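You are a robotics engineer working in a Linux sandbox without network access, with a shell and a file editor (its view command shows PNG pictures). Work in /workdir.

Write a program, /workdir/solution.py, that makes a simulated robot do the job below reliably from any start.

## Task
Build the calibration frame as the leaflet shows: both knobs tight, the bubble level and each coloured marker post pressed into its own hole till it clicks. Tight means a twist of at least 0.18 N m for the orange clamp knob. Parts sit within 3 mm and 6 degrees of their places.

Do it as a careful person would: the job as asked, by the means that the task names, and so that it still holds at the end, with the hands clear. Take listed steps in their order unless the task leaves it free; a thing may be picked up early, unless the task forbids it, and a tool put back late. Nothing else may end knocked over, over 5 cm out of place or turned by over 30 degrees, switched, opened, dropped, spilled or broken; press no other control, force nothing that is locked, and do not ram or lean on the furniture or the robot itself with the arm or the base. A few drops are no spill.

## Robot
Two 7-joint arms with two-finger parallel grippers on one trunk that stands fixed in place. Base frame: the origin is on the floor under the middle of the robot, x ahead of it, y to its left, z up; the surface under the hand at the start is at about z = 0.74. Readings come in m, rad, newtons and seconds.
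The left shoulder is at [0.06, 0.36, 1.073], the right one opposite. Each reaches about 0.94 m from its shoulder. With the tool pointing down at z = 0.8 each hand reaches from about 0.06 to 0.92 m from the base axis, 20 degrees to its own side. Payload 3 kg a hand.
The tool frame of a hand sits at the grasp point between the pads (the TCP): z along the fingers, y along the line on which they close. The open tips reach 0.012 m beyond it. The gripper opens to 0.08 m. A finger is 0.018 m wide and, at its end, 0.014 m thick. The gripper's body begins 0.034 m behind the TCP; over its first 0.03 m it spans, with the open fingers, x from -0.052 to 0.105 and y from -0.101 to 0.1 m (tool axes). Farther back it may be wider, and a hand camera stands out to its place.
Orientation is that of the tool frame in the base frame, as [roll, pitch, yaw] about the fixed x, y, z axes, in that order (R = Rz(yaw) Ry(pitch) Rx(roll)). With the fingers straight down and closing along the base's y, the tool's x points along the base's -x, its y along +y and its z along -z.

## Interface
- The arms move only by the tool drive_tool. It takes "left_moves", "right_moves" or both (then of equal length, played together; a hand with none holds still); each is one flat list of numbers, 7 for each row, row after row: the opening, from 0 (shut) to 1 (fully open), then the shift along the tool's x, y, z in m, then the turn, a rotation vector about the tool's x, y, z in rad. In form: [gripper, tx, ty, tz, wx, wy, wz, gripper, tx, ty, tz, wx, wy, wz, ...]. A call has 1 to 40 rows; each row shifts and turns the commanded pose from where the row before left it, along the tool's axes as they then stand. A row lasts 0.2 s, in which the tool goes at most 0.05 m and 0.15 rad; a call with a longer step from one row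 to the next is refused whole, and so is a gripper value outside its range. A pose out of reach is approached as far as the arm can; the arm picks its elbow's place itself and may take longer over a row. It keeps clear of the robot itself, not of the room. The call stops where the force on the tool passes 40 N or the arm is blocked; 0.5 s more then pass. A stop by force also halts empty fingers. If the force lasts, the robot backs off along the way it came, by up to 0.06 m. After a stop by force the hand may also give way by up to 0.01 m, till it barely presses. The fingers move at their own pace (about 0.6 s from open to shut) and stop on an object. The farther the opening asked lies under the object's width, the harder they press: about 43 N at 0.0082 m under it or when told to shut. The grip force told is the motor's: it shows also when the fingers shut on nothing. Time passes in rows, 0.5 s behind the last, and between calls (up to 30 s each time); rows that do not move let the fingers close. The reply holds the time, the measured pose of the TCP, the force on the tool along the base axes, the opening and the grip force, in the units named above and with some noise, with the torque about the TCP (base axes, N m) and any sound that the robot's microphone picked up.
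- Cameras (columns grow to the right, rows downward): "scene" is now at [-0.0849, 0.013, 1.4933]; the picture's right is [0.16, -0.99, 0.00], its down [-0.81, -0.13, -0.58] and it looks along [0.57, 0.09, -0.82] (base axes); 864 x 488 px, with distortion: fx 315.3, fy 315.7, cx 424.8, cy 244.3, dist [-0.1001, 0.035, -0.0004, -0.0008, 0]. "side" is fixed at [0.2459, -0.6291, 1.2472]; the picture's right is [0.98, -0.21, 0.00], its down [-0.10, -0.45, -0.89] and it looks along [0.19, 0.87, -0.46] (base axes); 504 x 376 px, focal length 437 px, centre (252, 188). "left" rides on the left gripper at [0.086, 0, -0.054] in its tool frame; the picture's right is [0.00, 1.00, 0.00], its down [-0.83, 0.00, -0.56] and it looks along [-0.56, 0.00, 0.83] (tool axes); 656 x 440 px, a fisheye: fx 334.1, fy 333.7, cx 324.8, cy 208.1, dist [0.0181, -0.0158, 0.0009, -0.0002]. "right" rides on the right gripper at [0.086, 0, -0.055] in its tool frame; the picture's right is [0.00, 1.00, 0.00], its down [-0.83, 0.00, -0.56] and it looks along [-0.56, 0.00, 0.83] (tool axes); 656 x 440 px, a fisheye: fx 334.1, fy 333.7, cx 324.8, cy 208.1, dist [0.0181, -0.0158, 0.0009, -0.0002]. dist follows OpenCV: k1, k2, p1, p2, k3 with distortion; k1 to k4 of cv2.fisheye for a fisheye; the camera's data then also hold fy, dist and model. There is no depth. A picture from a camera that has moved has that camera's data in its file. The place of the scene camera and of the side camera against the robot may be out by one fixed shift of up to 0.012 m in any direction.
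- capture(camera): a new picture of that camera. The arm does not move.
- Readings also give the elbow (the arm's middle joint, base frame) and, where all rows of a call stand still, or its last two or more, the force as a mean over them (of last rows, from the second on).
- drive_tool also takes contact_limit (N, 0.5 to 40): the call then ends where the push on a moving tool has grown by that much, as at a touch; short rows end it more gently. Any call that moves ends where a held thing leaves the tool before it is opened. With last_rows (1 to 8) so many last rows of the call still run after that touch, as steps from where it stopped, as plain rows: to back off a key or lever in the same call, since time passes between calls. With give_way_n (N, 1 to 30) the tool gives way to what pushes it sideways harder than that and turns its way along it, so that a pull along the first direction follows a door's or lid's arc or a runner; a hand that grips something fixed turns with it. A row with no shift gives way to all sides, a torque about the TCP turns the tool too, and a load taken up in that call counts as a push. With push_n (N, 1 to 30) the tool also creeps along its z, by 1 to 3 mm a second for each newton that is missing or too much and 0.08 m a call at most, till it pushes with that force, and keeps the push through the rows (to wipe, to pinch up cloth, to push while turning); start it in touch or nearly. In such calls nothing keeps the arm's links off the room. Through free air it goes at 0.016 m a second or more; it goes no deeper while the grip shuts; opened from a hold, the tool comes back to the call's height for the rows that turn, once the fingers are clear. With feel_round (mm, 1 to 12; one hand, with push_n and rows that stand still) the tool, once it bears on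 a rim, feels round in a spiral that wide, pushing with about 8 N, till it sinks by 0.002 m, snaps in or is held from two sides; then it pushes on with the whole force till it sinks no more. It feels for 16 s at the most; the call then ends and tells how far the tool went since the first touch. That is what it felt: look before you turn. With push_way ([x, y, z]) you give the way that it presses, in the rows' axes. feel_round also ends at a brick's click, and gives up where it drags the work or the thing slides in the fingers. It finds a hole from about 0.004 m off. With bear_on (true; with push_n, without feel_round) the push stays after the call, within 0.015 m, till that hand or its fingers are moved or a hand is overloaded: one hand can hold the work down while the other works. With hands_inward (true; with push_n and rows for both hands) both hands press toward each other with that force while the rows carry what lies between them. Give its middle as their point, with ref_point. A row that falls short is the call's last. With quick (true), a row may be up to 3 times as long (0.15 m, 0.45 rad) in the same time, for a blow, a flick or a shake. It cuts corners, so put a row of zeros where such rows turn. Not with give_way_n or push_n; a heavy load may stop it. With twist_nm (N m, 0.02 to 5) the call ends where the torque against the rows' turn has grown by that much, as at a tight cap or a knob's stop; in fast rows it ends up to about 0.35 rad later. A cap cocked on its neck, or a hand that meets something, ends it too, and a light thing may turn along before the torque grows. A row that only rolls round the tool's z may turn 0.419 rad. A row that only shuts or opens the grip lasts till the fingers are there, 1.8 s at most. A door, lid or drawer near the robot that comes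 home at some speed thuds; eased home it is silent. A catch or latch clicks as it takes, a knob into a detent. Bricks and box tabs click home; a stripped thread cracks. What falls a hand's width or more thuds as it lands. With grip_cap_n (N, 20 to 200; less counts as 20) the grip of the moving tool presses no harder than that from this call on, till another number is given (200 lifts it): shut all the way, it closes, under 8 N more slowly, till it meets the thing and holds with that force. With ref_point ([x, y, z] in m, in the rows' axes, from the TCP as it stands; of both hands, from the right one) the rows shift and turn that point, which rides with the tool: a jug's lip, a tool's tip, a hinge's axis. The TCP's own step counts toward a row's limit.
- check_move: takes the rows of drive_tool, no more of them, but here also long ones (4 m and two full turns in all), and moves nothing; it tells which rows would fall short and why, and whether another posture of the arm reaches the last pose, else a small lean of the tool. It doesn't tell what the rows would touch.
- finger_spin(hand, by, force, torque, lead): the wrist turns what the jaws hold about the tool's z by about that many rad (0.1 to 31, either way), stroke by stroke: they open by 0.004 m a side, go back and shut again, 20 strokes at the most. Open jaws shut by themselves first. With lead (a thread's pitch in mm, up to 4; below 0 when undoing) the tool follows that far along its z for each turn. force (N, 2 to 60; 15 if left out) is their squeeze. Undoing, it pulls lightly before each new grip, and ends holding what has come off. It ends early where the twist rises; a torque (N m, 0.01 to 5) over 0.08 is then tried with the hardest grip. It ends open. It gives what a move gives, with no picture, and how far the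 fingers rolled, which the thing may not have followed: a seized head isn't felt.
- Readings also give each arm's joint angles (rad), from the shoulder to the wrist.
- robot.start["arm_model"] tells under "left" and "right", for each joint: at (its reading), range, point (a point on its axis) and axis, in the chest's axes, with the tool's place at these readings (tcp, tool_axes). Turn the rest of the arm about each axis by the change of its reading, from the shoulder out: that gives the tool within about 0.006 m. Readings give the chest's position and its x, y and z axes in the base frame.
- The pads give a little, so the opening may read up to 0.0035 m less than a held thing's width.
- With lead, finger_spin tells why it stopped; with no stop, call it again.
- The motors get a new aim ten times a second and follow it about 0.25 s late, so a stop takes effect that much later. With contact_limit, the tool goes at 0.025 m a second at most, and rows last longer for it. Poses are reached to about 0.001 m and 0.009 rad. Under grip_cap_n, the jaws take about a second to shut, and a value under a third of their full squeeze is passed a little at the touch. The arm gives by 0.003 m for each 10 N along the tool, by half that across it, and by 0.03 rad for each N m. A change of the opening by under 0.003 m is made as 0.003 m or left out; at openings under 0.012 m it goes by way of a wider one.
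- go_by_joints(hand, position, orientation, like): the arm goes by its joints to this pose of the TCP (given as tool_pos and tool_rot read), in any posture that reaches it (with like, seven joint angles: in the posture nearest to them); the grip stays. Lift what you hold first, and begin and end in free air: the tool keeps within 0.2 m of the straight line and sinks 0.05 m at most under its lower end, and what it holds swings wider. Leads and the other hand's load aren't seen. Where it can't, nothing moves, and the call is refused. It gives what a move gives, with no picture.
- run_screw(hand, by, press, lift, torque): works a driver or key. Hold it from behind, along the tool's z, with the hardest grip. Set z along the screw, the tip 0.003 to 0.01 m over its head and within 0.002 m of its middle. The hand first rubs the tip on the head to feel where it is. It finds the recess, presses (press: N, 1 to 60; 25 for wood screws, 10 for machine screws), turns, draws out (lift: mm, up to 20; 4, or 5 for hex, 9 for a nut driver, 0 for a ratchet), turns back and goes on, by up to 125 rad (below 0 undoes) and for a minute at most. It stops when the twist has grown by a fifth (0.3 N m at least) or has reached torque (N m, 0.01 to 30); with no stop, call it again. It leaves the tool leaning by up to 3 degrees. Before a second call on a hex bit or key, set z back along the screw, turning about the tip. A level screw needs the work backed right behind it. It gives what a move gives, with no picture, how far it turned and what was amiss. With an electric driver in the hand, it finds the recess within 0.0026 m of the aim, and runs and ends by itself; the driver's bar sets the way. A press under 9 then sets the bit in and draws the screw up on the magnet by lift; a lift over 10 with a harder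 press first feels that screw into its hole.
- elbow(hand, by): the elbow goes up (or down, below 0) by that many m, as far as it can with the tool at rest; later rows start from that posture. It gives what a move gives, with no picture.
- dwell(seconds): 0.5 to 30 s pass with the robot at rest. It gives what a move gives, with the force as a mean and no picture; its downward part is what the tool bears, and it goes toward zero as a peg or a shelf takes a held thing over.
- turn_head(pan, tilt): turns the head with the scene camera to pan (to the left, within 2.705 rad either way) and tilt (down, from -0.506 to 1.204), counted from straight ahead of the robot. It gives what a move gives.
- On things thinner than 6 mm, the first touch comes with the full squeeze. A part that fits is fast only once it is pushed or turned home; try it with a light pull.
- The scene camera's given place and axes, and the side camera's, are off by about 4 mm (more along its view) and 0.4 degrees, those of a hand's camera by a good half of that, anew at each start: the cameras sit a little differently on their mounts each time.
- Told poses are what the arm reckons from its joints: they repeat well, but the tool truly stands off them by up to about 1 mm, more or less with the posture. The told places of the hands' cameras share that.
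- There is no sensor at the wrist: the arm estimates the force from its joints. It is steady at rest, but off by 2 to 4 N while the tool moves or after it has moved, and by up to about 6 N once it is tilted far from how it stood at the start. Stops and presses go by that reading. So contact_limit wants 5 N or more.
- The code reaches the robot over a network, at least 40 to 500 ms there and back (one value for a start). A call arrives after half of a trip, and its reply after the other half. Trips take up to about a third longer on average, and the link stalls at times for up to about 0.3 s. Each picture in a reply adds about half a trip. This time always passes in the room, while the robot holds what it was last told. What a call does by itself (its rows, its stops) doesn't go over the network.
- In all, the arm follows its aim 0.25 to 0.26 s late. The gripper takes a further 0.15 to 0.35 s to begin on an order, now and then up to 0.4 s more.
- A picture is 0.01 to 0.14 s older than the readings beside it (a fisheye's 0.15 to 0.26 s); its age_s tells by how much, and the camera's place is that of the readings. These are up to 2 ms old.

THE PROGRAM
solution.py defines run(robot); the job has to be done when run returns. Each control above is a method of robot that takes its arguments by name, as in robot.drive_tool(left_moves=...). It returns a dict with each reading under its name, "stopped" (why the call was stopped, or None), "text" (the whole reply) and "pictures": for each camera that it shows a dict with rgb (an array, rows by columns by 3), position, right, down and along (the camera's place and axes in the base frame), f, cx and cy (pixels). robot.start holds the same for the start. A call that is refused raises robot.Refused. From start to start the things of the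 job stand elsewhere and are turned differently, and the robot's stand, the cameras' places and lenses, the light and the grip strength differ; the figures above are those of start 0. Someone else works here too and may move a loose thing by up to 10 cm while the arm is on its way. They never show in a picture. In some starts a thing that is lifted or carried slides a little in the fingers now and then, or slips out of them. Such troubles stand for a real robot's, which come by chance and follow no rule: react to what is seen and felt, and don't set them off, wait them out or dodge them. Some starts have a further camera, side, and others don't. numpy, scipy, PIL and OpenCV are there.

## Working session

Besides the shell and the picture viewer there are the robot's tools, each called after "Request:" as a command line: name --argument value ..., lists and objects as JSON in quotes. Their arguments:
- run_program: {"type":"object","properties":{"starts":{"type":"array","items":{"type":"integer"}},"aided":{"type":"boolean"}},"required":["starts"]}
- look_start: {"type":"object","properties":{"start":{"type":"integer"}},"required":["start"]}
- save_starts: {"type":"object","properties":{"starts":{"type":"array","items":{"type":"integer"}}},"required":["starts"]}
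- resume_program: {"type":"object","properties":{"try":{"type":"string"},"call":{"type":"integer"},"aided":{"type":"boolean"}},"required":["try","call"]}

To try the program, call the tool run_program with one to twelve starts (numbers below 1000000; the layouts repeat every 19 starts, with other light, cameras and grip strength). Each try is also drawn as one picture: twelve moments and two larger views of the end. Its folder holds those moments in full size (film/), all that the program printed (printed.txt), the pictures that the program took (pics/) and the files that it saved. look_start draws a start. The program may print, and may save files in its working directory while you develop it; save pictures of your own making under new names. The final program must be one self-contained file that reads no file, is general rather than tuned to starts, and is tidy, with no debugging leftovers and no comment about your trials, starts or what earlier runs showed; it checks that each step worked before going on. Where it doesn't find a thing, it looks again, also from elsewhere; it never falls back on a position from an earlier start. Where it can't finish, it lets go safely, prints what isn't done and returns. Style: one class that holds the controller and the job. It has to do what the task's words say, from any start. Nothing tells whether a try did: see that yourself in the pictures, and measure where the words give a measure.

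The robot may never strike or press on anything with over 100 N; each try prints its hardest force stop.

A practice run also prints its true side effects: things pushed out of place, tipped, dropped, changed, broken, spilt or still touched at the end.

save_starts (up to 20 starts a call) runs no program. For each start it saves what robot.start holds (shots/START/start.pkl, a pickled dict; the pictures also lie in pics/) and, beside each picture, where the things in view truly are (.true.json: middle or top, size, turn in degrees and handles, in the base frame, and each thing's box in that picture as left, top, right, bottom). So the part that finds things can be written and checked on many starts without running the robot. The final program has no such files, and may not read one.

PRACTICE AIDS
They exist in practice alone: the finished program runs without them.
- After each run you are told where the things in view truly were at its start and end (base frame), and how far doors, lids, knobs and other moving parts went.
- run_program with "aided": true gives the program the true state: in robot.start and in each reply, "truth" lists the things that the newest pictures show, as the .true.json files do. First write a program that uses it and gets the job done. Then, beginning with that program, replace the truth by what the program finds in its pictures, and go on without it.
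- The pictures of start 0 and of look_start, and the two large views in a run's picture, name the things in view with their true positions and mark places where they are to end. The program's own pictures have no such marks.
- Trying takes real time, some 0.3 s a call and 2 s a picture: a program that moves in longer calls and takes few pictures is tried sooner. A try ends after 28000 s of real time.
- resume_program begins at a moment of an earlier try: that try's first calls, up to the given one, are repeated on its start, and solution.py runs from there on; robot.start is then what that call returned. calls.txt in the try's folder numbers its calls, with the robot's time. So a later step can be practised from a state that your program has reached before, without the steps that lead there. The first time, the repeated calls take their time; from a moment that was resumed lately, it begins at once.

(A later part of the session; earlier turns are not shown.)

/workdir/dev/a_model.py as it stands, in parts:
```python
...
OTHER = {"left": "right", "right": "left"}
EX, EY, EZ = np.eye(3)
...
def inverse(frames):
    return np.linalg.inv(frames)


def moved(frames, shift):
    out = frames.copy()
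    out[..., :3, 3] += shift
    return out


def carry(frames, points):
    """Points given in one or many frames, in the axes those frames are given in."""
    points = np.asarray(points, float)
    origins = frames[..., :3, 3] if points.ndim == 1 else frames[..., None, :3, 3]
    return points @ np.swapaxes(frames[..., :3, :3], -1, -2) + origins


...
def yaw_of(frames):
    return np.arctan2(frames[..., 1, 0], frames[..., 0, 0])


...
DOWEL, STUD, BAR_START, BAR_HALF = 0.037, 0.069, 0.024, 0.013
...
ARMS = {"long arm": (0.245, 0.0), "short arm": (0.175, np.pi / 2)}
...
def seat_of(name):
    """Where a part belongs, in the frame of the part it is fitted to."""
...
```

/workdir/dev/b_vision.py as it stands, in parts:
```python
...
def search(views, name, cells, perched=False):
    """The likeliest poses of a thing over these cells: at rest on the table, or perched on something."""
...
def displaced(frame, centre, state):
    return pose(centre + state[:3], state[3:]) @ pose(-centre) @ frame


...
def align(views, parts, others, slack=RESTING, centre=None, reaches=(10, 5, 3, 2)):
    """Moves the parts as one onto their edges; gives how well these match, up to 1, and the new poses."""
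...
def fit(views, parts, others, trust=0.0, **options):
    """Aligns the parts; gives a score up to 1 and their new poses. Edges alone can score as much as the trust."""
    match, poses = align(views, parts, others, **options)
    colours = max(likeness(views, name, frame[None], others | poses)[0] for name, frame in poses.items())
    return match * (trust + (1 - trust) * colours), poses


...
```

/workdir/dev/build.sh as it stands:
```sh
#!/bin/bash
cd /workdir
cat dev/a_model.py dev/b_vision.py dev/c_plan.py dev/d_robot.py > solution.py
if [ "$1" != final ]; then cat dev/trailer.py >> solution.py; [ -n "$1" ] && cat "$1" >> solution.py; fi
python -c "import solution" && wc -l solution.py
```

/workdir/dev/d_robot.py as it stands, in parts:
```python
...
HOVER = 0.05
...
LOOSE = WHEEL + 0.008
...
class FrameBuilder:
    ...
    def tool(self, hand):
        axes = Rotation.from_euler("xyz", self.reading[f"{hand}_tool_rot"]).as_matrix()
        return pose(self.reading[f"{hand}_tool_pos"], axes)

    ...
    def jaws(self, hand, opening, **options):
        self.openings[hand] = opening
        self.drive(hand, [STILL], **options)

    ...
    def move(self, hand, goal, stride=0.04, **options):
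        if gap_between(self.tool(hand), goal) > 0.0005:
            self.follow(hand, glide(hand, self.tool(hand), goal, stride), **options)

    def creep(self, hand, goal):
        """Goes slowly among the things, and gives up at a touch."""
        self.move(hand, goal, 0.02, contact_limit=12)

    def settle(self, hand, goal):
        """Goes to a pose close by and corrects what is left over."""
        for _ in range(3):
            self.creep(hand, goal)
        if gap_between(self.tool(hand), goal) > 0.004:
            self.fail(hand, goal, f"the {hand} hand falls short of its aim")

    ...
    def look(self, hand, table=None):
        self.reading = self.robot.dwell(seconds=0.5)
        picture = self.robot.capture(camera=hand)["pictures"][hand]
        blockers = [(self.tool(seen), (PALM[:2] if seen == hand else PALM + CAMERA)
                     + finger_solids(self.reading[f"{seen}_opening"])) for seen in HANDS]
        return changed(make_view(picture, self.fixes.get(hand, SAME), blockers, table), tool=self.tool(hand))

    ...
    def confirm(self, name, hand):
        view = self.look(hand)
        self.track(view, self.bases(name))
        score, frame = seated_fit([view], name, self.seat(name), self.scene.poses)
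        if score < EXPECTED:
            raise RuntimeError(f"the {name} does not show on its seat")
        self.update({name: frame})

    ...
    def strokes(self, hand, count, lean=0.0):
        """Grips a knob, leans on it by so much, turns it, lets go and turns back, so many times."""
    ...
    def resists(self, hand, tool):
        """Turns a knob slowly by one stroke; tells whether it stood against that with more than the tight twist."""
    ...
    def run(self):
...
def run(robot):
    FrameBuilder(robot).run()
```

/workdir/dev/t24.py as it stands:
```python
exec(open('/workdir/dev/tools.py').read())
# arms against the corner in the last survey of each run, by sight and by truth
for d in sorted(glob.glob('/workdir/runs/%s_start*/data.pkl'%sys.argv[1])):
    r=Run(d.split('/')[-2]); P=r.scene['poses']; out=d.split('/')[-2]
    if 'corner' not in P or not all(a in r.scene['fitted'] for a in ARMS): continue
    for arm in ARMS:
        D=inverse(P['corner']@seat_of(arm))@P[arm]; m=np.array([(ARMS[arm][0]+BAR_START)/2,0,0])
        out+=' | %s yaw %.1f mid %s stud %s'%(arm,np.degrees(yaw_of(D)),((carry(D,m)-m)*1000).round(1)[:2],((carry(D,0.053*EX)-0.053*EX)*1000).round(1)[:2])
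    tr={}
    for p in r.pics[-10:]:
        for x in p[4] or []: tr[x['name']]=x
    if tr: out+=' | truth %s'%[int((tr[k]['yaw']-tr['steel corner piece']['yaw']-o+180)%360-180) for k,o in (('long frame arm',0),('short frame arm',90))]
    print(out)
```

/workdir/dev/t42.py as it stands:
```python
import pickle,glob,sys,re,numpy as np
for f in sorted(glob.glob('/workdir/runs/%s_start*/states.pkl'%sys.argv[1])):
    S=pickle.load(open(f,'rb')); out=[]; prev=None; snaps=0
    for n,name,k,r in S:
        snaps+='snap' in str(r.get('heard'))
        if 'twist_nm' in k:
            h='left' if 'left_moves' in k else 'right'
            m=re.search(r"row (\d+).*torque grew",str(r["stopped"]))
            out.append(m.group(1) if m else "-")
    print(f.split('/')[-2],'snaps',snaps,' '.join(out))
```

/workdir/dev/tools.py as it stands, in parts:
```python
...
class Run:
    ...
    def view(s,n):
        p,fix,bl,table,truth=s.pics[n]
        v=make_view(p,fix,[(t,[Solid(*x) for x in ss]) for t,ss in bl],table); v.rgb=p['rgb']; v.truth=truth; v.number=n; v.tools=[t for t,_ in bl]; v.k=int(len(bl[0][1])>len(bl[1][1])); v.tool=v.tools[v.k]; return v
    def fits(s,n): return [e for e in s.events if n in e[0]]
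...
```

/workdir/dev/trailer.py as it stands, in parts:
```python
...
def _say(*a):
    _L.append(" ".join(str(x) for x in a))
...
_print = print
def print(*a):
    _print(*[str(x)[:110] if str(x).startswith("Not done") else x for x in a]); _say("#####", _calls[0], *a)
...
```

Request:
run_program --starts '[124,125,126,127,128,129,130,131]'

```text
start 124: the program ran to its end; ended at 1427 s after 655 calls; force stops 1, the hardest at 40 N; side effects: none; picture: runs/046_start124/film.png
truly, at the start (base frame, m): steel corner piece middle [0.592, -0.007, 0.758], turned -172.0 degrees; long frame arm middle [0.687, 0.249, 0.753], turned 73.0 degrees; short frame arm middle [0.487, 0.176, 0.753], turned -157.0 degrees; orange clamp knob middle [0.67, -0.175, 0.746], turned -10.0 degrees; orange clamp knob middle [0.491, -0.059, 0.746], turned 173.0 degrees; bubble level middle [0.723, -0.092, 0.75], turned -44.0 degrees; yellow marker post middle [0.743, -0.261, 0.748], turned 107.0 degrees; red marker post middle [0.547, -0.33, 0.791], turned 180.0 degrees; green marker post middle [0.492, -0.174, 0.748], turned 172.0 degrees; blue marker post middle [0.643, -0.33, 0.797], turned -180.0 degrees; white marker post middle [0.691, -0.33, 0.785], turned -180.0 degrees; white spacer middle [0.495, -0.68, 0.753], turned -90.0 degrees; white spacer middle [0.495, -0.625, 0.753], turned -90.0 degrees; battery pack middle [0.585, -0.65, 0.751], turned -90.0 degrees; gear motor middle [0.585, -0.773, 0.752], turned 90.0 degrees; calibration frame leaflet middle [0.911, -0.056, 0.873], turned -96.0 degrees
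truly, at the end (base frame, m): steel corner piece middle [0.639, -0.03, 0.759], turned 117.0 degrees; long frame arm middle [0.618, 0.075, 0.753], turned 118.0 degrees; short frame arm middle [0.591, -0.088, 0.753], turned -153.0 degrees; orange clamp knob middle [0.649, 0.018, 0.772], turned -72.0 degrees; orange clamp knob middle [0.618, -0.075, 0.772], turned 153.0 degrees; bubble level middle [0.68, -0.044, 0.764], turned -53.0 degrees; yellow marker post middle [0.599, 0.111, 0.791], turned -60.0 degrees; red marker post middle [0.539, -0.115, 0.803], turned -168.0 degrees; green marker post middle [0.575, -0.097, 0.785], turned -96.0 degrees; blue marker post middle [0.574, 0.158, 0.809], turned -137.0 degrees; white marker post middle [0.622, 0.067, 0.797], turned -138.0 degrees; white spacer middle [0.495, -0.625, 0.753], turned -90.0 degrees; white spacer middle [0.495, -0.68, 0.753], turned -90.0 degrees
calls 655 pics 68 sim 1427 real 1708 cpu 88 asides 1

start 125: the program ran to its end; ended at 1320 s after 694 calls; force stops 0; side effects: none; picture: runs/046_start125/film.png
truly, at the start (base frame, m): steel corner piece middle [0.749, 0.132, 0.758], turned -86.0 degrees; long frame arm middle [0.688, 0.358, 0.753], turned -167.0 degrees; short frame arm middle [0.781, 0.276, 0.753], turned -170.0 degrees; orange clamp knob middle [0.676, -0.046, 0.746], turned -116.0 degrees; orange clamp knob middle [0.623, 0.002, 0.746], turned -170.0 degrees; bubble level middle [0.573, -0.107, 0.75], turned 126.0 degrees; yellow marker post middle [0.6, 0.079, 0.748], turned 82.0 degrees; red marker post middle [0.647, -0.23, 0.791], turned 180.0 degrees; green marker post middle [0.787, 0.018, 0.748], turned -93.0 degrees; blue marker post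 middle [0.743, -0.23, 0.797], turned -180.0 degrees; white marker post middle [0.791, -0.23, 0.785], turned -180.0 degrees; calibration frame leaflet middle [0.994, -0.068, 0.873], turned -95.0 degrees
truly, at the end (base frame, m): steel corner piece middle [0.592, 0.148, 0.759], turned -92.0 degrees; long frame arm middle [0.559, 0.045, 0.753], turned -91.0 degrees; short frame arm middle [0.661, 0.176, 0.753], turned -2.0 degrees; orange clamp knob middle [0.56, 0.11, 0.772], turned -177.0 degrees; orange clamp knob middle [0.631, 0.177, 0.772], turned 149.0 degrees; bubble level middle [0.562, 0.179, 0.764], turned 154.0 degrees; yellow marker post middle [0.559, 0.005, 0.791], turned -70.0 degrees; red marker post middle [0.72, 0.174, 0.803], turned 178.0 degrees; green marker post middle [0.68, 0.176, 0.785], turned -63.0 degrees; blue marker post middle [0.558, -0.048, 0.809], turned -151.0 degrees; white marker post middle [0.559, 0.055, 0.797], turned 178.0 degrees
calls 694 pics 71 sim 1320 real 1602 cpu 93 asides 2

start 126: the program ran to its end; ended at 1368 s after 740 calls; force stops 0; side effects: none; picture: runs/046_start126/film.png
truly, at the start (base frame, m): steel corner piece middle [0.54, 0.067, 0.758], turned 174.0 degrees; long frame arm middle [0.493, 0.399, 0.753], turned -113.0 degrees; short frame arm middle [0.634, 0.32, 0.753], turned -96.0 degrees; orange clamp knob middle [0.654, 0.047, 0.746], turned -146.0 degrees; orange clamp knob middle [0.736, -0.176, 0.746], turned 153.0 degrees; bubble level middle [0.48, -0.063, 0.75], turned -120.0 degrees; yellow marker post middle [0.45, 0.209, 0.748], turned 53.0 degrees; red marker post middle [0.497, -0.13, 0.791], turned 180.0 degrees; green marker post middle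 [0.641, 0.165, 0.748], turned 84.0 degrees; blue marker post middle [0.593, -0.13, 0.797], turned -180.0 degrees; white marker post middle [0.641, -0.13, 0.785], turned -180.0 degrees; calibration frame leaflet middle [0.831, 0.248, 0.873], turned -89.0 degrees; white spacer middle [0.445, -0.425, 0.753], turned -90.0 degrees
truly, at the end (base frame, m): steel corner piece middle [0.512, 0.049, 0.759], turned 88.0 degrees; long frame arm middle [0.544, 0.152, 0.753], turned 89.0 degrees; short frame arm middle [0.443, 0.02, 0.753], turned 179.0 degrees; orange clamp knob middle [0.544, 0.086, 0.772], turned 127.0 degrees; orange clamp knob middle [0.473, 0.019, 0.772], turned -141.0 degrees; bubble level middle [0.542, 0.017, 0.764], turned -106.0 degrees; yellow marker post middle [0.545, 0.193, 0.791], turned 93.0 degrees; red marker post middle [0.384, 0.021, 0.803], turned 164.0 degrees; green marker post middle [0.424, 0.02, 0.785], turned 89.0 degrees; blue marker post middle [0.546, 0.246, 0.809], turned 165.0 degrees; white marker post middle [0.544, 0.143, 0.797], turned -151.0 degrees; white spacer middle [0.445, -0.48, 0.753], turned -90.0 degrees; white spacer middle [0.445, -0.425, 0.753], turned -90.0 degrees; gear motor middle [0.535, -0.573, 0.752], turned 90.0 degrees; battery pack middle [0.535, -0.45, 0.751], turned -90.0 degrees
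Setback: the long arm slipped out of the fingers.
calls 740 pics 82 sim 1368 real 1691 cpu 125 asides 1

start 127: the program ran to its end; ended at 1434 s after 809 calls; force stops 0; side effects: none; picture: runs/046_start127/film.png
truly, at the start (base frame, m): steel corner piece middle [0.596, 0.149, 0.758], turned -162.0 degrees; long frame arm middle [0.69, 0.429, 0.753], turned 173.0 degrees; short frame arm middle [0.603, 0.348, 0.753], turned 176.0 degrees; orange clamp knob middle [0.556, 0.035, 0.746], turned 131.0 degrees; orange clamp knob middle [0.63, -0.04, 0.746], turned -28.0 degrees; bubble level middle [0.673, 0.019, 0.75], turned -30.0 degrees; yellow marker post middle [0.831, -0.182, 0.748], turned 55.0 degrees; red marker post middle [0.597, -0.18, 0.791], turned 180.0 degrees; green marker post middle [0.644, -0.243, 0.748], turned -167.0 degrees; blue marker post middle [0.693, -0.18, 0.797], turned 180.0 degrees; white marker post middle [0.741, -0.18, 0.785], turned 180.0 degrees; white spacer middle [0.545, -0.475, 0.753], turned -90.0 degrees; battery pack middle [0.635, -0.5, 0.751], turned -90.0 degrees; white spacer middle [0.545, -0.53, 0.753], turned -90.0 degrees; motor board middle [0.725, -0.5, 0.749], turned -90.0 degrees; calibration frame leaflet middle [0.842, 0.09, 0.873], turned -98.0 degrees
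truly, at the end (base frame, m): steel corner piece middle [0.543, 0.215, 0.759], turned -61.0 degrees; long frame arm middle [0.569, 0.11, 0.753], turned -60.0 degrees; short frame arm middle [0.588, 0.275, 0.753], turned 29.0 degrees; orange clamp knob middle [0.562, 0.261, 0.772], turned -148.0 degrees; orange clamp knob middle [0.535, 0.167, 0.772], turned -60.0 degrees; bubble level middle [0.501, 0.227, 0.764], turned -46.0 degrees; yellow marker post middle [0.589, 0.075, 0.791], turned -77.0 degrees; red marker post middle [0.639, 0.303, 0.803], turned 127.0 degrees; green marker post middle [0.604, 0.284, 0.785], turned -40.0 degrees; blue marker post middle [0.616, 0.029, 0.809], turned -150.0 degrees; white marker post middle [0.564, 0.118, 0.797], turned -150.0 degrees; white spacer middle [0.545, -0.53, 0.753], turned -90.0 degrees; white spacer middle [0.545, -0.475, 0.753], turned -90.0 degrees
calls 809 pics 82 sim 1434 real 1747 cpu 90 asides 2

start 128: the program ran to its end; ended at 1268 s after 710 calls; force stops 0; side effects: none; picture: runs/046_start128/film.png
truly, at the start (base frame, m): steel corner piece middle [0.58, 0.288, 0.758], turned 122.0 degrees; long frame arm middle [0.707, 0.167, 0.753], turned -85.0 degrees; short frame arm middle [0.768, 0.22, 0.753], turned -81.0 degrees; orange clamp knob middle [0.575, -0.03, 0.746], turned -155.0 degrees; orange clamp knob middle [0.537, 0.117, 0.746], turned -170.0 degrees; bubble level middle [0.633, 0.103, 0.75], turned -167.0 degrees; yellow marker post middle [0.772, -0.08, 0.748], turned 26.0 degrees; red marker post middle [0.597, -0.18, 0.791], turned 180.0 degrees; green marker post middle [0.681, -0.039, 0.748], turned 69.0 degrees; blue marker post middle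 [0.693, -0.18, 0.797], turned 180.0 degrees; white marker post middle [0.741, -0.18, 0.785], turned 180.0 degrees; white spacer middle [0.545, -0.475, 0.753], turned -90.0 degrees; battery pack middle [0.635, -0.5, 0.751], turned -90.0 degrees; motor board middle [0.725, -0.5, 0.749], turned -90.0 degrees
truly, at the end (base frame, m): steel corner piece middle [0.55, 0.137, 0.759], turned -91.0 degrees; long frame arm middle [0.519, 0.033, 0.753], turned -90.0 degrees; short frame arm middle [0.619, 0.167, 0.753], turned -1.0 degrees; orange clamp knob middle [0.519, 0.099, 0.772], turned 103.0 degrees; orange clamp knob middle [0.588, 0.167, 0.772], turned -179.0 degrees; bubble level middle [0.519, 0.168, 0.764], turned -168.0 degrees; yellow marker post middle [0.519, -0.008, 0.791], turned 104.0 degrees; red marker post middle [0.677, 0.167, 0.803], turned -91.0 degrees; green marker post middle [0.637, 0.167, 0.785], turned 96.0 degrees; blue marker post middle [0.519, -0.061, 0.809], turned -150.0 degrees; white marker post middle [0.519, 0.042, 0.797], turned 179.0 degrees; white spacer middle [0.545, -0.53, 0.753], turned -90.0 degrees; white spacer middle [0.545, -0.475, 0.753], turned -90.0 degrees
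calls 710 pics 72 sim 1267 real 1623 cpu 103 asides 2

start 129: the program ran to its end; ended at 1413 s after 788 calls; force stops 0; side effects: none; picture: runs/046_start129/film.png
truly, at the start (base frame, m): steel corner piece middle [0.603, 0.296, 0.758], turned 70.0 degrees; long frame arm middle [0.561, 0.513, 0.753], turned -167.0 degrees; short frame arm middle [0.487, 0.137, 0.753], turned 161.0 degrees; orange clamp knob middle [0.45, -0.024, 0.746], turned 78.0 degrees; orange clamp knob middle [0.417, 0.249, 0.746], turned -78.0 degrees; bubble level middle [0.388, 0.014, 0.75], turned -174.0 degrees; yellow marker post middle [0.619, 0.126, 0.748], turned -73.0 degrees; red marker post middle [0.497, -0.13, 0.791], turned 180.0 degrees; green marker post middle [0.577, -0.185, 0.748], turned 69.0 degrees; blue marker post middle [0.593, -0.13, 0.797], turned 180.0 degrees; white marker post middle [0.641, -0.13, 0.785], turned 180.0 degrees; white spacer middle [0.445, -0.425, 0.753], turned -90.0 degrees; battery pack middle [0.535, -0.45, 0.751], turned -90.0 degrees; motor board middle [0.625, -0.45, 0.749], turned -90.0 degrees; white spacer middle [0.445, -0.48, 0.753], turned -90.0 degrees; calibration frame leaflet middle [0.872, 0.063, 0.873], turned -96.0 degrees
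truly, at the end (base frame, m): steel corner piece middle [0.665, 0.047, 0.759], turned 89.0 degrees; long frame arm middle [0.696, 0.15, 0.753], turned 90.0 degrees; short frame arm middle [0.595, 0.017, 0.753], turned 180.0 degrees; orange clamp knob middle [0.696, 0.085, 0.772], turned 49.0 degrees; orange clamp knob middle [0.626, 0.017, 0.772], turned -96.0 degrees; bubble level middle [0.695, 0.016, 0.764], turned -159.0 degrees; yellow marker post middle [0.696, 0.19, 0.791], turned -62.0 degrees; red marker post middle [0.537, 0.017, 0.803], turned 150.0 degrees; green marker post middle [0.577, 0.017, 0.785], turned 67.0 degrees; blue marker post middle [0.697, 0.243, 0.809], turned 165.0 degrees; white marker post middle [0.696, 0.14, 0.797], turned -150.0 degrees; white spacer middle [0.445, -0.48, 0.753], turned -90.0 degrees; white spacer middle [0.445, -0.425, 0.753], turned -90.0 degrees; gear motor middle [0.535, -0.573, 0.752], turned 90.0 degrees; battery pack middle [0.535, -0.45, 0.751], turned -90.0 degrees
Setback: the long arm slipped out of the fingers.
Setback: the long arm slipped out of the fingers.
calls 788 pics 96 sim 1413 real 1725 cpu 143 asides 1

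start 130: the program ran to its end; ended at 1302 s after 758 calls; force stops 0; side effects: none; picture: runs/046_start130/film.png
truly, at the start (base frame, m): steel corner piece middle [0.552, 0.224, 0.758], turned 107.0 degrees; long frame arm middle [0.638, 0.335, 0.753], turned 179.0 degrees; short frame arm middle [0.708, 0.146, 0.753], turned -127.0 degrees; orange clamp knob middle [0.436, 0.183, 0.746], turned -27.0 degrees; orange clamp knob middle [0.436, 0.086, 0.746], turned 119.0 degrees; bubble level middle [0.542, 0.0, 0.75], turned -62.0 degrees; yellow marker post middle [0.511, -0.091, 0.748], turned -180.0 degrees; red marker post middle [0.547, -0.18, 0.791], turned 180.0 degrees; green marker post middle [0.634, -0.063, 0.748], turned -101.0 degrees; blue marker post middle [0.643, -0.18, 0.797], turned 180.0 degrees; white marker post middle [0.691, -0.18, 0.785], turned 180.0 degrees; calibration frame leaflet middle [0.897, 0.021, 0.873], turned -92.0 degrees; white spacer middle [0.495, -0.475, 0.753], turned -90.0 degrees
truly, at the end (base frame, m): steel corner piece middle [0.586, 0.138, 0.759], turned -122.0 degrees; long frame arm middle [0.507, 0.064, 0.753], turned -120.0 degrees; short frame arm middle [0.66, 0.128, 0.753], turned -31.0 degrees; orange clamp knob middle [0.634, 0.144, 0.772], turned -20.0 degrees; orange clamp knob middle [0.539, 0.121, 0.772], turned 74.0 degrees; bubble level middle [0.576, 0.18, 0.764], turned -47.0 degrees; yellow marker post middle [0.487, 0.029, 0.791], turned -87.0 degrees; red marker post middle [0.71, 0.098, 0.803], turned -151.0 degrees; green marker post middle [0.676, 0.118, 0.785], turned -61.0 degrees; blue marker post middle [0.46, -0.017, 0.809], turned -128.0 degrees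; white marker post middle [0.512, 0.072, 0.797], turned -150.0 degrees; white spacer middle [0.495, -0.53, 0.753], turned -90.0 degrees; white spacer middle [0.495, -0.475, 0.753], turned -90.0 degrees
calls 758 pics 75 sim 1302 real 1697 cpu 92 asides 1

start 131: the program ran to its end; ended at 1180 s after 709 calls; force stops 0; side effects: none; picture: runs/046_start131/film.png
truly, at the start (base frame, m): steel corner piece middle [0.537, -0.048, 0.758], turned 51.0 degrees; long frame arm middle [0.629, 0.3, 0.753], turned -98.0 degrees; short frame arm middle [0.53, 0.246, 0.753], turned -76.0 degrees; orange clamp knob middle [0.372, -0.075, 0.746], turned -137.0 degrees; orange clamp knob middle [0.574, -0.464, 0.746], turned -163.0 degrees; bubble level middle [0.496, -0.199, 0.75], turned 56.0 degrees; yellow marker post middle [0.661, -0.101, 0.748], turned 84.0 degrees; red marker post middle [0.497, -0.33, 0.791], turned 180.0 degrees; green marker post middle [0.411, -0.179, 0.748], turned 9.0 degrees; blue marker post middle [0.593, -0.33, 0.797], turned 180.0 degrees; white marker post middle [0.641, -0.33, 0.785], turned 180.0 degrees; calibration frame leaflet middle [0.84, 0.042, 0.873], turned -101.0 degrees; battery pack middle [0.535, -0.65, 0.751], turned -90.0 degrees; motor board middle [0.625, -0.65, 0.749], turned -90.0 degrees; white spacer middle [0.445, -0.625, 0.753], turned -90.0 degrees
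truly, at the end (base frame, m): steel corner piece middle [0.551, -0.083, 0.759], turned 74.0 degrees; long frame arm middle [0.609, 0.01, 0.753], turned 75.0 degrees; short frame arm middle [0.477, -0.094, 0.753], turned 166.0 degrees; orange clamp knob middle [0.591, -0.054, 0.772], turned 84.0 degrees; orange clamp knob middle [0.506, -0.101, 0.772], turned -136.0 degrees; bubble level middle [0.572, -0.12, 0.764], turned 70.0 degrees; yellow marker post middle [0.619, 0.049, 0.791], turned 7.0 degrees; red marker post middle [0.42, -0.08, 0.803], turned 151.0 degrees; green marker post middle [0.459, -0.09, 0.785], turned -87.0 degrees; blue marker post middle [0.633, 0.1, 0.809], turned -135.0 degrees; white marker post middle [0.606, 0.0, 0.797], turned -151.0 degrees; white spacer middle [0.445, -0.625, 0.753], turned -90.0 degrees; white spacer middle [0.445, -0.68, 0.753], turned -90.0 degrees; battery pack middle [0.535, -0.65, 0.751], turned -90.0 degrees
calls 709 pics 72 sim 1180 real 1509 cpu 85 asides 2
```

```bash
cd /workdir; python dev/t42.py 046; python dev/t24.py 046 | cut -c1-200; grep -B3 -A1 "   ! .*force on the tool" runs/046_start124/log.txt | cut -c1-170; echo; for f in runs/04[456]_start*/log.txt; do awk -v f=$f '/fit_held/{name=$0; n=0} /pin p/{n++} /confirm\(.* post/{ printf "%d ", n} END{print " " f}' $f; done
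```

```text
046_start124 snaps 6 2 2 2 2 2 2
046_start125 snaps 6 2 2 2 2 2 2
046_start126 snaps 6 2 2 2 2 2 3
046_start127 snaps 6 2 3 2 2 3 3
046_start128 snaps 6 2 3 2 4 3 3
046_start129 snaps 6 2 3 3 2 3 2
046_start130 snaps 6 2 2 2 2 2 2
046_start131 snaps 6 2 2 2 3 2 3
046_start124 | long arm yaw 1.4 mid [-0.2  1.9] stud [-0.2 -0.1] | short arm yaw 0.3 mid [-1.1  0.7] stud [-1.1  0.4]
046_start125 | long arm yaw 0.3 mid [-0.6 -0.1] stud [-0.6 -0.5] | short arm yaw -0.4 mid [-1.  -0.2] stud [-1.   0.2]
046_start126 | long arm yaw 0.8 mid [0.4 1.3] stud [0.4 0.1] | short arm yaw 0.9 mid [-0.8  1. ] stud [-0.8  0.3]
046_start127 | long arm yaw 1.0 mid [-0.   1.5] stud [-0.   0.2] | short arm yaw -0.2 mid [-0.6  0.2] stud [-0.6  0.4]
046_start128 | long arm yaw 0.9 mid [0.2 1.5] stud [0.2 0.3] | short arm yaw 0.1 mid [-0.5  0.6] stud [-0.5  0.5]
046_start129 | long arm yaw 0.5 mid [-0.9  0.1] stud [-0.9 -0.6] | short arm yaw 0.7 mid [-0.8  0.8] stud [-0.8  0.2]
046_start130 | long arm yaw 1.8 mid [0.4 2.9] stud [0.5 0.3] | short arm yaw 0.3 mid [-0.6  0.6] stud [-0.6  0.3]
046_start131 | long arm yaw 0.9 mid [0.7 1.3] stud [0.7 0. ] | short arm yaw 1.4 mid [-0.2  1.5] stud [-0.2  0.3]
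      fit p27 corner+long a+short  0.80 [0.1, -0.3, -0.1] [0.0, 0.1, -0.1]
262   lower(right,0.7818,0.0050,[0.0012, 0.0003, 1.0]) -> -0.0009  z=40.9 F=[0.6, -1.3, -0.4] o=41.0 g=0.0
264  close_on(right,<[618.6, -75.9, 781.8] y-77 t0>,.) -> None  z=40.9 F=[-1.1, -2.6, -0.1] o=26.9 g=33.8
   ! 278 ['stopped in row 6 (right hand): the force on the tool passed its limit at 40 N (the readings are from after the stop)']
  tw 1 1 1

1 1 1 2 1  runs/044_start108/log.txt
1 2 1 1 1  runs/044_start109/log.txt
1 1 2 3 2  runs/044_start110/log.txt
1 2 1 1 3  runs/044_start111/log.txt
1 3 1 1 1  runs/044_start112/log.txt
1 2 1 2 1  runs/044_start113/log.txt
1 3 1 1 1  runs/044_start114/log.txt
1 3 1 1 1  runs/044_start115/log.txt
1 2 2 1 1  runs/045_start116/log.txt
1 1 1 2 1  runs/045_start117/log.txt
1 1 1 1 1  runs/045_start118/log.txt
1 1 1 1 1  runs/045_start119/log.txt
2 4 7 2 5  runs/045_start120/log.txt
1 1 1 1 1  runs/045_start121/log.txt
1 4 1 1 1  runs/045_start122/log.txt
1 2 1 1 1  runs/045_start123/log.txt
1 1 1 1 1  runs/046_start124/log.txt
1 1 1 2 1  runs/046_start125/log.txt
1 1 3 1 1  runs/046_start126/log.txt
1 3 4 1 4  runs/046_start127/log.txt
1 1 3 1 1  runs/046_start128/log.txt
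1 5 2 1 2  runs/046_start129/log.txt
1 2 2 1 2  runs/046_start130/log.txt
1 1 1 1 2  runs/046_start131/log.txt
```

```bash
cd /workdir; cat dev/t24.py; cat > dev/t43.py <<'E'
exec(open('/workdir/dev/tools.py').read())
for pat in sys.argv[1:]:
  for d in sorted(glob.glob('/workdir/runs/%s_start*/data.pkl'%pat)):
    r=Run(d.split('/')[-2]); P=r.scene['poses']; out=[]
    for a in ARMS:
        T=inverse(P['corner']@seat_of(a))@P[a]; m=np.array([(ARMS[a][0]+BAR_START)/2,0,0])
        out.append('%s yaw %5.2f mid %s stud %s dowel %s'%(a,np.degrees(yaw_of(T)),*[np.round((carry(T,p)-p)[:2]*1000,1) for p in (m,STUD*EX,DOWEL*EX)]))
    print(d.split('/')[-2],' | '.join(out))
E
python dev/t43.py 044 045 046
```

```text
exec(open('/workdir/dev/tools.py').read())
# arms against the corner in the last survey of each run, by sight and by truth
for d in sorted(glob.glob('/workdir/runs/%s_start*/data.pkl'%sys.argv[1])):
    r=Run(d.split('/')[-2]); P=r.scene['poses']; out=d.split('/')[-2]
    if 'corner' not in P or not all(a in r.scene['fitted'] for a in ARMS): continue
    for arm in ARMS:
        D=inverse(P['corner']@seat_of(arm))@P[arm]; m=np.array([(ARMS[arm][0]+BAR_START)/2,0,0])
        out+=' | %s yaw %.1f mid %s stud %s'%(arm,np.degrees(yaw_of(D)),((carry(D,m)-m)*1000).round(1)[:2],((carry(D,0.053*EX)-0.053*EX)*1000).round(1)[:2])
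    tr={}
    for p in r.pics[-10:]:
        for x in p[4] or []: tr[x['name']]=x
    if tr: out+=' | truth %s'%[int((tr[k]['yaw']-tr['steel corner piece']['yaw']-o+180)%360-180) for k,o in (('long frame arm',0),('short frame arm',90))]
    print(out)
044_start108 long arm yaw  1.41 mid [0.7 2.6] stud [0.7 1. ] dowel [0.7 0.2] | short arm yaw -0.66 mid [ 0.  -0.7] stud [ 0.  -0.3] dowel [0. 0.]
044_start109 long arm yaw  0.30 mid [-0.4  0.6] stud [-0.4  0.3] dowel [-0.4  0.1] | short arm yaw -0.57 mid [-0.8 -0.5] stud [-0.8 -0.2] dowel [-0.8  0.1]
044_start110 long arm yaw  0.34 mid [-0.4 -0.2] stud [-0.4 -0.6] dowel [-0.4 -0.8] | short arm yaw  1.14 mid [-0.6  1.1] stud [-0.6  0.5] dowel [-0.5 -0.1]
044_start111 long arm yaw  1.49 mid [-0.3  2.1] stud [-0.3  0.4] dowel [-0.2 -0.5] | short arm yaw  1.00 mid [-0.6  1.4] stud [-0.6  0.8] dowel [-0.6  0.3]
044_start112 long arm yaw -0.22 mid [-0.3 -0.7] stud [-0.3 -0.4] dowel [-0.3 -0.3] | short arm yaw  0.59 mid [-0.6  0.9] stud [-0.6  0.6] dowel [-0.6  0.2]
044_start113 long arm yaw  0.48 mid [-0.6  0.7] stud [-0.6  0.1] dowel [-0.6 -0.2] | short arm yaw  0.15 mid [-0.6  0.5] stud [-0.6  0.4] dowel [-0.6  0.3]
044_start114 long arm yaw -0.44 mid [-0.  -1.5] stud [-0.  -0.9] dowel [-0.  -0.7] | short arm yaw  0.45 mid [-1.4  0.5] stud [-1.4  0.3] dowel [-1.4  0.1]
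044_start115 long arm yaw  0.85 mid [-0.2  0.9] stud [-0.2 -0.1] dowel [-0.2 -0.5] | short arm yaw  0.32 mid [-0.3  1. ] stud [-0.3  0.8] dowel [-0.3  0.6]
045_start116 long arm yaw -0.13 mid [-0.6 -0.2] stud [-0.6 -0. ] dowel [-0.6  0. ] | short arm yaw -0.20 mid [-0.1  0.3] stud [-0.1  0.4] dowel [-0.1  0.5]
045_start117 long arm yaw  0.74 mid [ 0.1 -0.4] stud [ 0.1 -1.2] dowel [ 0.1 -1.6] | short arm yaw  0.31 mid [-1.5  0.4] stud [-1.5  0.3] dowel [-1.5  0.1]
045_start118 long arm yaw  0.73 mid [-0.   1.1] stud [-0.   0.3] dowel [-0.  -0.1] | short arm yaw  0.23 mid [-0.9  0.1] stud [-0.9 -0.1] dowel [-0.9 -0.2]
045_start119 long arm yaw  0.22 mid [ 0.1 -0.1] stud [ 0.1 -0.4] dowel [ 0.1 -0.5] | short arm yaw -0.05 mid [-1.  0.] stud [-1.   0.1] dowel [-1.   0.1]
045_start120 long arm yaw -0.18 mid [ 0.  -0.1] stud [0.  0.1] dowel [0.  0.2] | short arm yaw -0.64 mid [ 0.  -0.2] stud [0.  0.2] dowel [0.  0.5]
045_start121 long arm yaw  1.14 mid [0.7 2.3] stud [0.8 1. ] dowel [0.8 0.3] | short arm yaw  0.57 mid [-0.7  0.7] stud [-0.7  0.4] dowel [-0.7  0.1]
045_start122 long arm yaw  1.44 mid [-0.   2.1] stud [0.  0.4] dowel [ 0.  -0.4] | short arm yaw  1.28 mid [-1.1  1.2] stud [-1.1  0.6] dowel [-1.1 -0.1]
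045_start123 long arm yaw -1.02 mid [-0.9 -2.5] stud [-0.9 -1.3] dowel [-0.9 -0.8] | short arm yaw -1.35 mid [-1.6 -0.7] stud [-1.6 -0. ] dowel [-1.6  0.7]
046_start124 long arm yaw  1.45 mid [-0.2  1.9] stud [-0.2  0.3] dowel [-0.2 -0.5] | short arm yaw  0.32 mid [-1.1  0.7] stud [-1.1  0.5] dowel [-1.1  0.3]
046_start125 long arm yaw  0.32 mid [-0.6 -0.1] stud [-0.6 -0.4] dowel [-0.6 -0.6] | short arm yaw -0.44 mid [-1.  -0.2] stud [-1.  0.] dowel [-1.   0.3]
046_start126 long arm yaw  0.84 mid [0.4 1.3] stud [0.4 0.4] dowel [ 0.4 -0.1] | short arm yaw  0.88 mid [-0.8  1. ] stud [-0.8  0.5] dowel [-0.8  0. ]
046_start127 long arm yaw  0.96 mid [-0.   1.5] stud [-0.   0.4] dowel [-0.  -0.1] | short arm yaw -0.24 mid [-0.6  0.2] stud [-0.6  0.3] dowel [-0.6  0.4]
046_start128 long arm yaw  0.88 mid [0.2 1.5] stud [0.2 0.5] dowel [0.2 0.1] | short arm yaw  0.10 mid [-0.5  0.6] stud [-0.5  0.5] dowel [-0.5  0.5]
046_start129 long arm yaw  0.48 mid [-0.9  0.1] stud [-0.9 -0.4] dowel [-0.9 -0.7] | short arm yaw  0.73 mid [-0.8  0.8] stud [-0.8  0.4] dowel [-0.8  0. ]
046_start130 long arm yaw  1.78 mid [0.4 2.9] stud [0.5 0.8] dowel [ 0.5 -0.1] | short arm yaw  0.34 mid [-0.6  0.6] stud [-0.6  0.4] dowel [-0.6  0.2]
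046_start131 long arm yaw  0.89 mid [0.7 1.3] stud [0.7 0.3] dowel [ 0.7 -0.2] | short arm yaw  1.43 mid [-0.2  1.5] stud [-0.2  0.7] dowel [-0.2 -0.1]
```

```bash
cd /workdir; for n in 026 027 028 029 030 031 032 033 034 035 036 037 041; do python dev/t24.py $n 2>/dev/null | sed 's/stud \[[^]]*\]//g' | cut -c1-130; done; grep -l "0.0035)" runs/*/solution.py | cut -d/ -f2 | cut -c1-3 | uniq | tr '\n' ' '
```

```text
026_start0 | long arm yaw 1.3 mid [-0.7  2. ]  | short arm yaw 0.7 mid [-0.4  0.9]  | truth [2, 1]
026_start10 | long arm yaw 1.2 mid [-2.1  2. ]  | short arm yaw 0.8 mid [-0.8  1.3]  | truth [1, 1]
026_start11 | long arm yaw 1.2 mid [0.1 1.9]  | short arm yaw 1.8 mid [-0.5  1.5]  | truth [2, 2]
026_start3 | long arm yaw 1.5 mid [-1.   2.1]  | short arm yaw 1.1 mid [-0.2  1.5]  | truth [1, 1]
026_start6 | long arm yaw 0.2 mid [ 0. -0.]  | short arm yaw 0.3 mid [-1.6  0.4]  | truth [1, 1]
026_start7 | long arm yaw 0.1 mid [0.4 0.6]  | short arm yaw 0.6 mid [-0.1  0.5]  | truth [0, 0]
026_start9 | long arm yaw -0.7 mid [-0.5 -1.5]  | short arm yaw -0.3 mid [-0.8  0. ]  | truth [-1, -1]
027_start2 | long arm yaw 1.8 mid [-0.4  2.6]  | short arm yaw 1.1 mid [-0.4  1.3]  | truth [1, 1]
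028_start2 | long arm yaw 1.7 mid [-0.5  2.2]  | short arm yaw 0.6 mid [-1.4  1.3]  | truth [2, 1]
029_start2 | long arm yaw 1.9 mid [-0.2  2.8]  | short arm yaw 1.1 mid [-1.6  1.5]  | truth [1, 1]
030_start3 | long arm yaw 0.4 mid [-0.8 -0.2]  | short arm yaw 0.3 mid [-0.6  0.7]  | truth [0, 0]
031_start2 | long arm yaw 0.1 mid [0.2 0.2]  | short arm yaw 0.9 mid [-1.   1.2]  | truth [-1, 1]
032_start2 | long arm yaw 0.1 mid [0.2 0.1]  | short arm yaw 0.9 mid [-1.3  1.1]  | truth [1, 1]
033_start1 | long arm yaw 0.3 mid [-0.3  0.2]  | short arm yaw 0.7 mid [-0.3  0.8]  | truth [0, 0]
033_start12 | long arm yaw 0.4 mid [-0.7  0.7]  | short arm yaw 1.4 mid [-0.5  1.5]  | truth [0, 1]
033_start14 | long arm yaw 0.2 mid [-0.1  0.5]  | short arm yaw -0.9 mid [ 0.1 -0.4]  | truth [0, -1]
033_start15 | long arm yaw 1.2 mid [-0.4  0.8]  | short arm yaw 0.4 mid [-0.7  0.7]  | truth [1, 1]
033_start16 | long arm yaw 1.2 mid [0.1 1.9]  | short arm yaw 1.3 mid [-0.3  1. ]  | truth [2, 2]
033_start4 | long arm yaw 0.5 mid [-0.4  0.9]  | short arm yaw 1.0 mid [-0.6  1. ]  | truth [1, 1]
033_start8 | long arm yaw 0.5 mid [0.2 1. ]  | short arm yaw 1.5 mid [-0.8  1.1]  | truth [0, 1]
036_start17 | long arm yaw 0.0 mid [-0.9 -0.1]  | short arm yaw -0.4 mid [-0.1 -0.4]  | truth [0, 0]
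036_start19 | long arm yaw 0.4 mid [-0.6 -0. ]  | short arm yaw -0.3 mid [-0.3 -0.2]  | truth [0, 0]
036_start21 | long arm yaw -0.5 mid [-0.9 -1.2]  | short arm yaw -0.8 mid [-0.1 -0.2]  | truth [0, -1]
036_start24 | long arm yaw -0.6 mid [-0.4 -1.3]  | short arm yaw -0.2 mid [-0.4 -0.5]  | truth [0, 0]
036_start25 | long arm yaw -0.1 mid [0.2 0.3]  | short arm yaw -0.3 mid [ 0.3 -0.4]  | truth [0, -1]
037_start17 | long arm yaw 0.8 mid [-1.4 -0.1]  | short arm yaw 1.2 mid [-1.2  1.6]  | truth [2, 2]
037_start18 | long arm yaw -0.2 mid [-0.5 -0.8]  | short arm yaw -0.1 mid [-1.  -0.1]  | truth [0, 0]
037_start19 | long arm yaw 0.7 mid [-0.6  0.6]  | short arm yaw 0.6 mid [-0.5  0.7]  | truth [1, 0]
037_start21 | long arm yaw -0.2 mid [-0.2 -0.7]  | short arm yaw -0.5 mid [-0.1 -0.3]  | truth [0, 0]
037_start26 | long arm yaw 0.8 mid [-0.6  1.1]  | short arm yaw 1.4 mid [0.3 1.8]  | truth [1, 2]
041_start100 | long arm yaw 0.9 mid [-0.1  1.7]  | short arm yaw 0.6 mid [0.1 0.7] 
041_start101 | long arm yaw 0.6 mid [0.2 1.1]  | short arm yaw 0.4 mid [-0.1  0.8] 
041_start102 | long arm yaw -0.2 mid [ 0.5 -0.9]  | short arm yaw -1.1 mid [-0.8 -1.2] 
041_start103 | long arm yaw 0.5 mid [0.4 0.7]  | short arm yaw -0.4 mid [-0.7 -0.1] 
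041_start104 | long arm yaw -1.5 mid [-0.9 -3.2]  | short arm yaw -0.7 mid [-1.2  0.3] 
041_start105 | long arm yaw -0.3 mid [-0.2 -0.3]  | short arm yaw 0.5 mid [-0.1  0.8] 
041_start106 | long arm yaw 0.5 mid [-0.2  0.5]  | short arm yaw -0.5 mid [-0.3 -0.2] 
041_start107 | long arm yaw 0.3 mid [-0.3  0.1]  | short arm yaw 0.7 mid [-0.7  0.7] 
021 022 023 026 027 028 029 030 031 032 033 034 035 036 037 038 039 040 041 042 043 044 045 046 
```

```bash
cd /workdir; cat > dev/t44.py <<'E'
exec(open('/workdir/dev/tools.py').read())
import re
rows=[]
for pat in sys.argv[1:]:
  for d in sorted(glob.glob('/workdir/runs/%s_start*/data.pkl'%pat)):
    tag=d.split('/')[-2]; r=Run(tag); L=open(d[:-8]+'log.txt').read().split('\n')
    a=[i for i,l in enumerate(L) if 'confirm(short arm' in l][-1]; b=[i for i,l in enumerate(L) if 'confirm(second knob' in l][-1]
    ns=sorted({int(m.group(1)) for l in L[a:b+2] for m in [re.search(r'fit p(\d+) corner\+long a\+short',l)] if m})
    out=[]
    for n in ns:
        v=r.view(n); e=[e for e in r.fits(n) if len(e[1])==3]; e=max(e,key=lambda e:e[5][0]); P=e[2]|e[5][1]
        Q={k:fit([v],{k:P[k]},P,reaches=(5,3,2,2))[1][k] for k in ('corner',*ARMS)}
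        out.append([np.degrees(yaw_of(inverse(Q['corner']@seat_of(x))@Q[x])) for x in ARMS])
    P=r.scene['poses']; out.append([np.degrees(yaw_of(inverse(P['corner']@seat_of(x))@P[x])) for x in ARMS])
    out=np.array(out); print(tag[-3:],'L',' '.join('%4.1f'%x for x in out[:,0]),' S',' '.join('%4.1f'%x for x in out[:,1]))
    if len(out)==11: rows.append(out)
R=np.array(rows); print('mean L',R.mean(0)[:,0].round(1),'S',R.mean(0)[:,1].round(1)); print('sd L',R.std(0)[:,0].round(1),'S',R.std(0)[:,1].round(1))
E
python dev/t44.py 044 045 046
```

```text
108 L  0.8  1.0  1.5  1.4  1.3  1.7  1.1  1.7  1.5  1.5  1.4  S -0.3 -0.0  0.2  0.2 -0.2  0.7 -0.2  0.0 -0.1 -0.5 -0.7
109 L -0.0  0.3 -0.2 -0.1  0.2  0.4  0.3  0.6  0.7  0.7  0.3  S -0.4 -0.1 -0.5 -0.6 -0.3  0.6 -0.4 -0.4 -0.4 -0.4 -0.6
110 L  0.1 -0.4 -1.3 -0.9 -0.3  0.7 -0.7  0.7  0.8 -0.4  0.3  S  0.1 -0.4 -1.2 -0.8  0.0  2.7 -0.0  1.6  1.3  1.0  1.1
111 L -0.4 -0.6  0.9  1.6  0.7  1.1  0.2  1.1  1.3  1.2  1.5  S -0.1 -0.3  1.3  1.2  1.0  0.2  0.9  1.4  1.7  1.3  1.0
112 L  0.3  0.3  0.4  0.2 -0.2  0.4  0.3 -0.1 -0.2 -0.2 -0.2  S -0.1  0.0  0.3  0.1 -0.3 -0.6 -0.1  0.2 -0.0  0.4  0.6
113 L  0.7  0.4  0.4 -0.1 -0.9  0.1 -0.6  0.8  0.2  0.3  0.5  S -0.0 -0.4 -0.1 -0.3 -1.2  0.0 -0.9  0.5  0.1 -0.2  0.2
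114 L  0.0  0.1 -0.2  0.1  0.6  1.0  0.8 -0.6 -0.1 -1.4 -0.4  S  0.1  0.2  0.3  0.4  1.2  0.6  1.5  0.5 -0.0  0.3  0.5
115 L -0.4 -0.5 -0.6 -0.4  0.3  0.7  0.4  0.7  0.6  0.7  0.8  S -0.3 -0.4 -0.7 -0.5  0.1  0.7  0.2  0.2  0.1  0.3  0.3
116 L -0.1  0.2  0.1  0.2  1.5  0.7  0.4  0.3 -0.0 -0.1 -0.1  S -0.5 -0.1  0.2  0.3  0.6  0.4  0.6  0.4  0.1 -0.3 -0.2
117 L  0.5  0.7  0.1  0.1  0.7  1.8  0.6  0.8  0.7  0.8  0.7  S  0.3  0.5  0.1 -0.1  0.7  2.2  1.0  0.6  0.5  0.3  0.3
118 L  0.3  0.1 -0.3 -0.3  0.3  0.6  0.5  0.6  0.6  0.6  0.7  S -0.0 -0.1 -0.4 -0.4 -0.1  0.2  0.1 -0.1 -0.1 -0.2  0.2
119 L  0.1  0.2  0.6  0.6 -0.2  0.3 -0.2  0.3  0.1  0.2  0.2  S -0.1  0.0  0.3  0.2 -0.9 -0.9 -0.7 -0.1 -0.3 -0.2 -0.0
120 L  0.0  0.9  0.7  0.1 -0.2  0.3  0.2 -0.2 -0.3 -0.4 -0.2  S -0.0  0.8  0.6 -0.0 -0.4 -0.2 -0.2 -0.5 -0.7 -0.8 -0.6
121 L  0.1  0.1  0.6  0.5  0.4  0.2  0.4  1.7  1.5  1.6  1.1  S  0.5  1.1  1.6  1.2  1.0  1.2  1.4  2.1  1.6  0.8  0.6
122 L  0.0  0.3  1.3  1.2  1.0  1.5  1.1  1.5  1.6  1.6  1.4  S  0.2  0.6  1.1  0.9  0.8  1.6  0.8  1.4  1.4  1.2  1.3
123 L -0.3  0.2  0.3 -0.2 -0.9  0.2 -0.4 -1.0 -1.3 -1.2 -1.0  S -0.3  0.3  0.6  0.0 -0.7  0.2 -0.3 -1.0 -1.3 -1.4 -1.4
124 L -0.2 -0.3  0.7  0.3 -0.9 -0.2 -0.5  1.5  0.9  0.8  1.4  S -0.1 -0.2  0.6  0.3 -1.0  0.1 -0.6  1.2  0.7  0.1  0.3
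125 L -0.1  0.2  2.0  2.0  1.1  2.4  1.4  0.6  0.5  0.6  0.3  S -0.4 -0.2  1.0  0.9  0.0  0.1  0.1 -0.3 -0.4 -0.4 -0.4
126 L  1.4  1.2  0.9  0.6  0.7  1.6  1.2  1.0  0.6  0.5  0.8  S  1.4  1.5  1.3  0.9  0.8  1.5  1.2  1.3  1.0  0.5  0.9
127 L  0.3  0.7  1.4  1.0  0.5  0.7  0.6  1.3  1.1  1.1  1.0  S -0.2 -0.0  0.6  0.4 -0.5 -0.5 -0.3  0.1  0.0 -0.2 -0.2
128 L  0.3  0.6  0.5  0.2  0.4  0.8  0.6  0.6  0.5  0.6  0.9  S -0.1  0.2  0.1 -0.1  0.1  0.8  0.3  0.4  0.2 -0.0  0.1
129 L  0.7  1.7 -0.1  0.1  0.2  1.2 -0.1  0.7 -0.0  0.1  0.5  S  0.5  1.4 -0.1  0.1  0.2  1.8  0.2  1.1  0.9  0.7  0.7
130 L  0.3  0.2  0.6  0.6  0.2  0.4  0.3  1.9  1.8  2.0  1.8  S  0.2  0.1  0.8  0.7  0.4  0.5  0.6  1.7  1.5  0.4  0.3
131 L -0.6 -0.6 -0.3 -0.5 -0.7  0.2 -0.4  0.5  0.4  0.4  0.9  S -0.3 -0.1  0.1 -0.0 -0.4  1.3 -0.1  1.4  1.1  1.4  1.4
mean L [0.2 0.3 0.4 0.3 0.2 0.8 0.3 0.7 0.6 0.5 0.6] S [-0.   0.2  0.3  0.2  0.   0.6  0.2  0.6  0.4  0.2  0.2]
sd L [0.4 0.5 0.7 0.7 0.7 0.6 0.6 0.7 0.7 0.8 0.7] S [0.4 0.5 0.7 0.5 0.7 0.9 0.6 0.8 0.8 0.7 0.7]
```

```bash
cd /workdir; cat > dev/m_sq.py <<'E'
def _main(b):
    rec=[]
    def meas(hand,tag):
        v=b.look(hand); P=b.scene.poses
        P=P|align([v],{k:P[k] for k in ('corner',*ARMS)},P)[1]
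        Q={k:align([v],{k:P[k]},P,reaches=(5,3,2,2))[1][k] for k in ('corner',*ARMS)}
        e=[yaw_of(inverse(Q['corner']@seat_of(x))@Q[x]) for x in ARMS]
        rec.append('%s %.1f/%.1f'%(tag,*np.degrees(e)))
        _say('   SQ',tag,'L %.2f S %.2f'%tuple(np.degrees(e)),'corner %.2f'%np.degrees(yaw_of(Q['corner'])),np.round(carry(Q['corner'],STUD*EX)[:2]*1000,1),np.round(b.tool(hand)[:3,3]*1000,1))
        return e[0],Q
    def hover(hand,tool,tag):
        b.move(hand,moved(tool,HOVER*EZ),0.015); r=meas(hand,tag); b.creep(hand,tool); return r
    def screw_down(hand,knob,tool):
        if knob!='first knob': raise KeyError(' | '.join(rec))
        holder=OTHER[hand]
        b.jaws(hand,LOOSE); meas(hand,'g0')
        for n in (5,10,10):
            b.strokes(hand,n); meas(hand,'s%d'%n)
        e,Q=hover(hand,tool,'hov')
        b.move(holder,displaced(b.tool(holder),carry(Q['long arm'],(DOWEL+STUD)/2*EX),np.r_[0,0,0,0,0,-e]))
        hover(hand,tool,'cor'); b.settle(hand,tool); meas(hand,'g')
        for i in range(7):
            b.strokes(hand,1,0.0035); meas(hand,'l(%.2f)'%b.reading[holder+'_ft_torque'][2])
        for i in range(2):
            rec.append('tw%d'%b.resists(hand,tool)); meas(hand,'r')
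            b.strokes(hand,5,0.0035); meas(hand,'l5')
        hover(hand,tool,'end')
        raise KeyError(' | '.join(rec))
    b.screw_down=screw_down
    try: b.run()
    except KeyError as e: _print(e)
E
dev/build.sh dev/m_sq.py; grep -n "tighten" runs/046_start130/log.txt runs/046_start124/log.txt runs/045_start123/log.txt runs/045_start121/log.txt
```

```text
2024 solution.py
runs/046_start130/log.txt:57:173 319s tighten()
runs/046_start124/log.txt:57:181 396s tighten()
runs/045_start123/log.txt:73:194 399s tighten()
runs/045_start121/log.txt:57:171 345s tighten()
```

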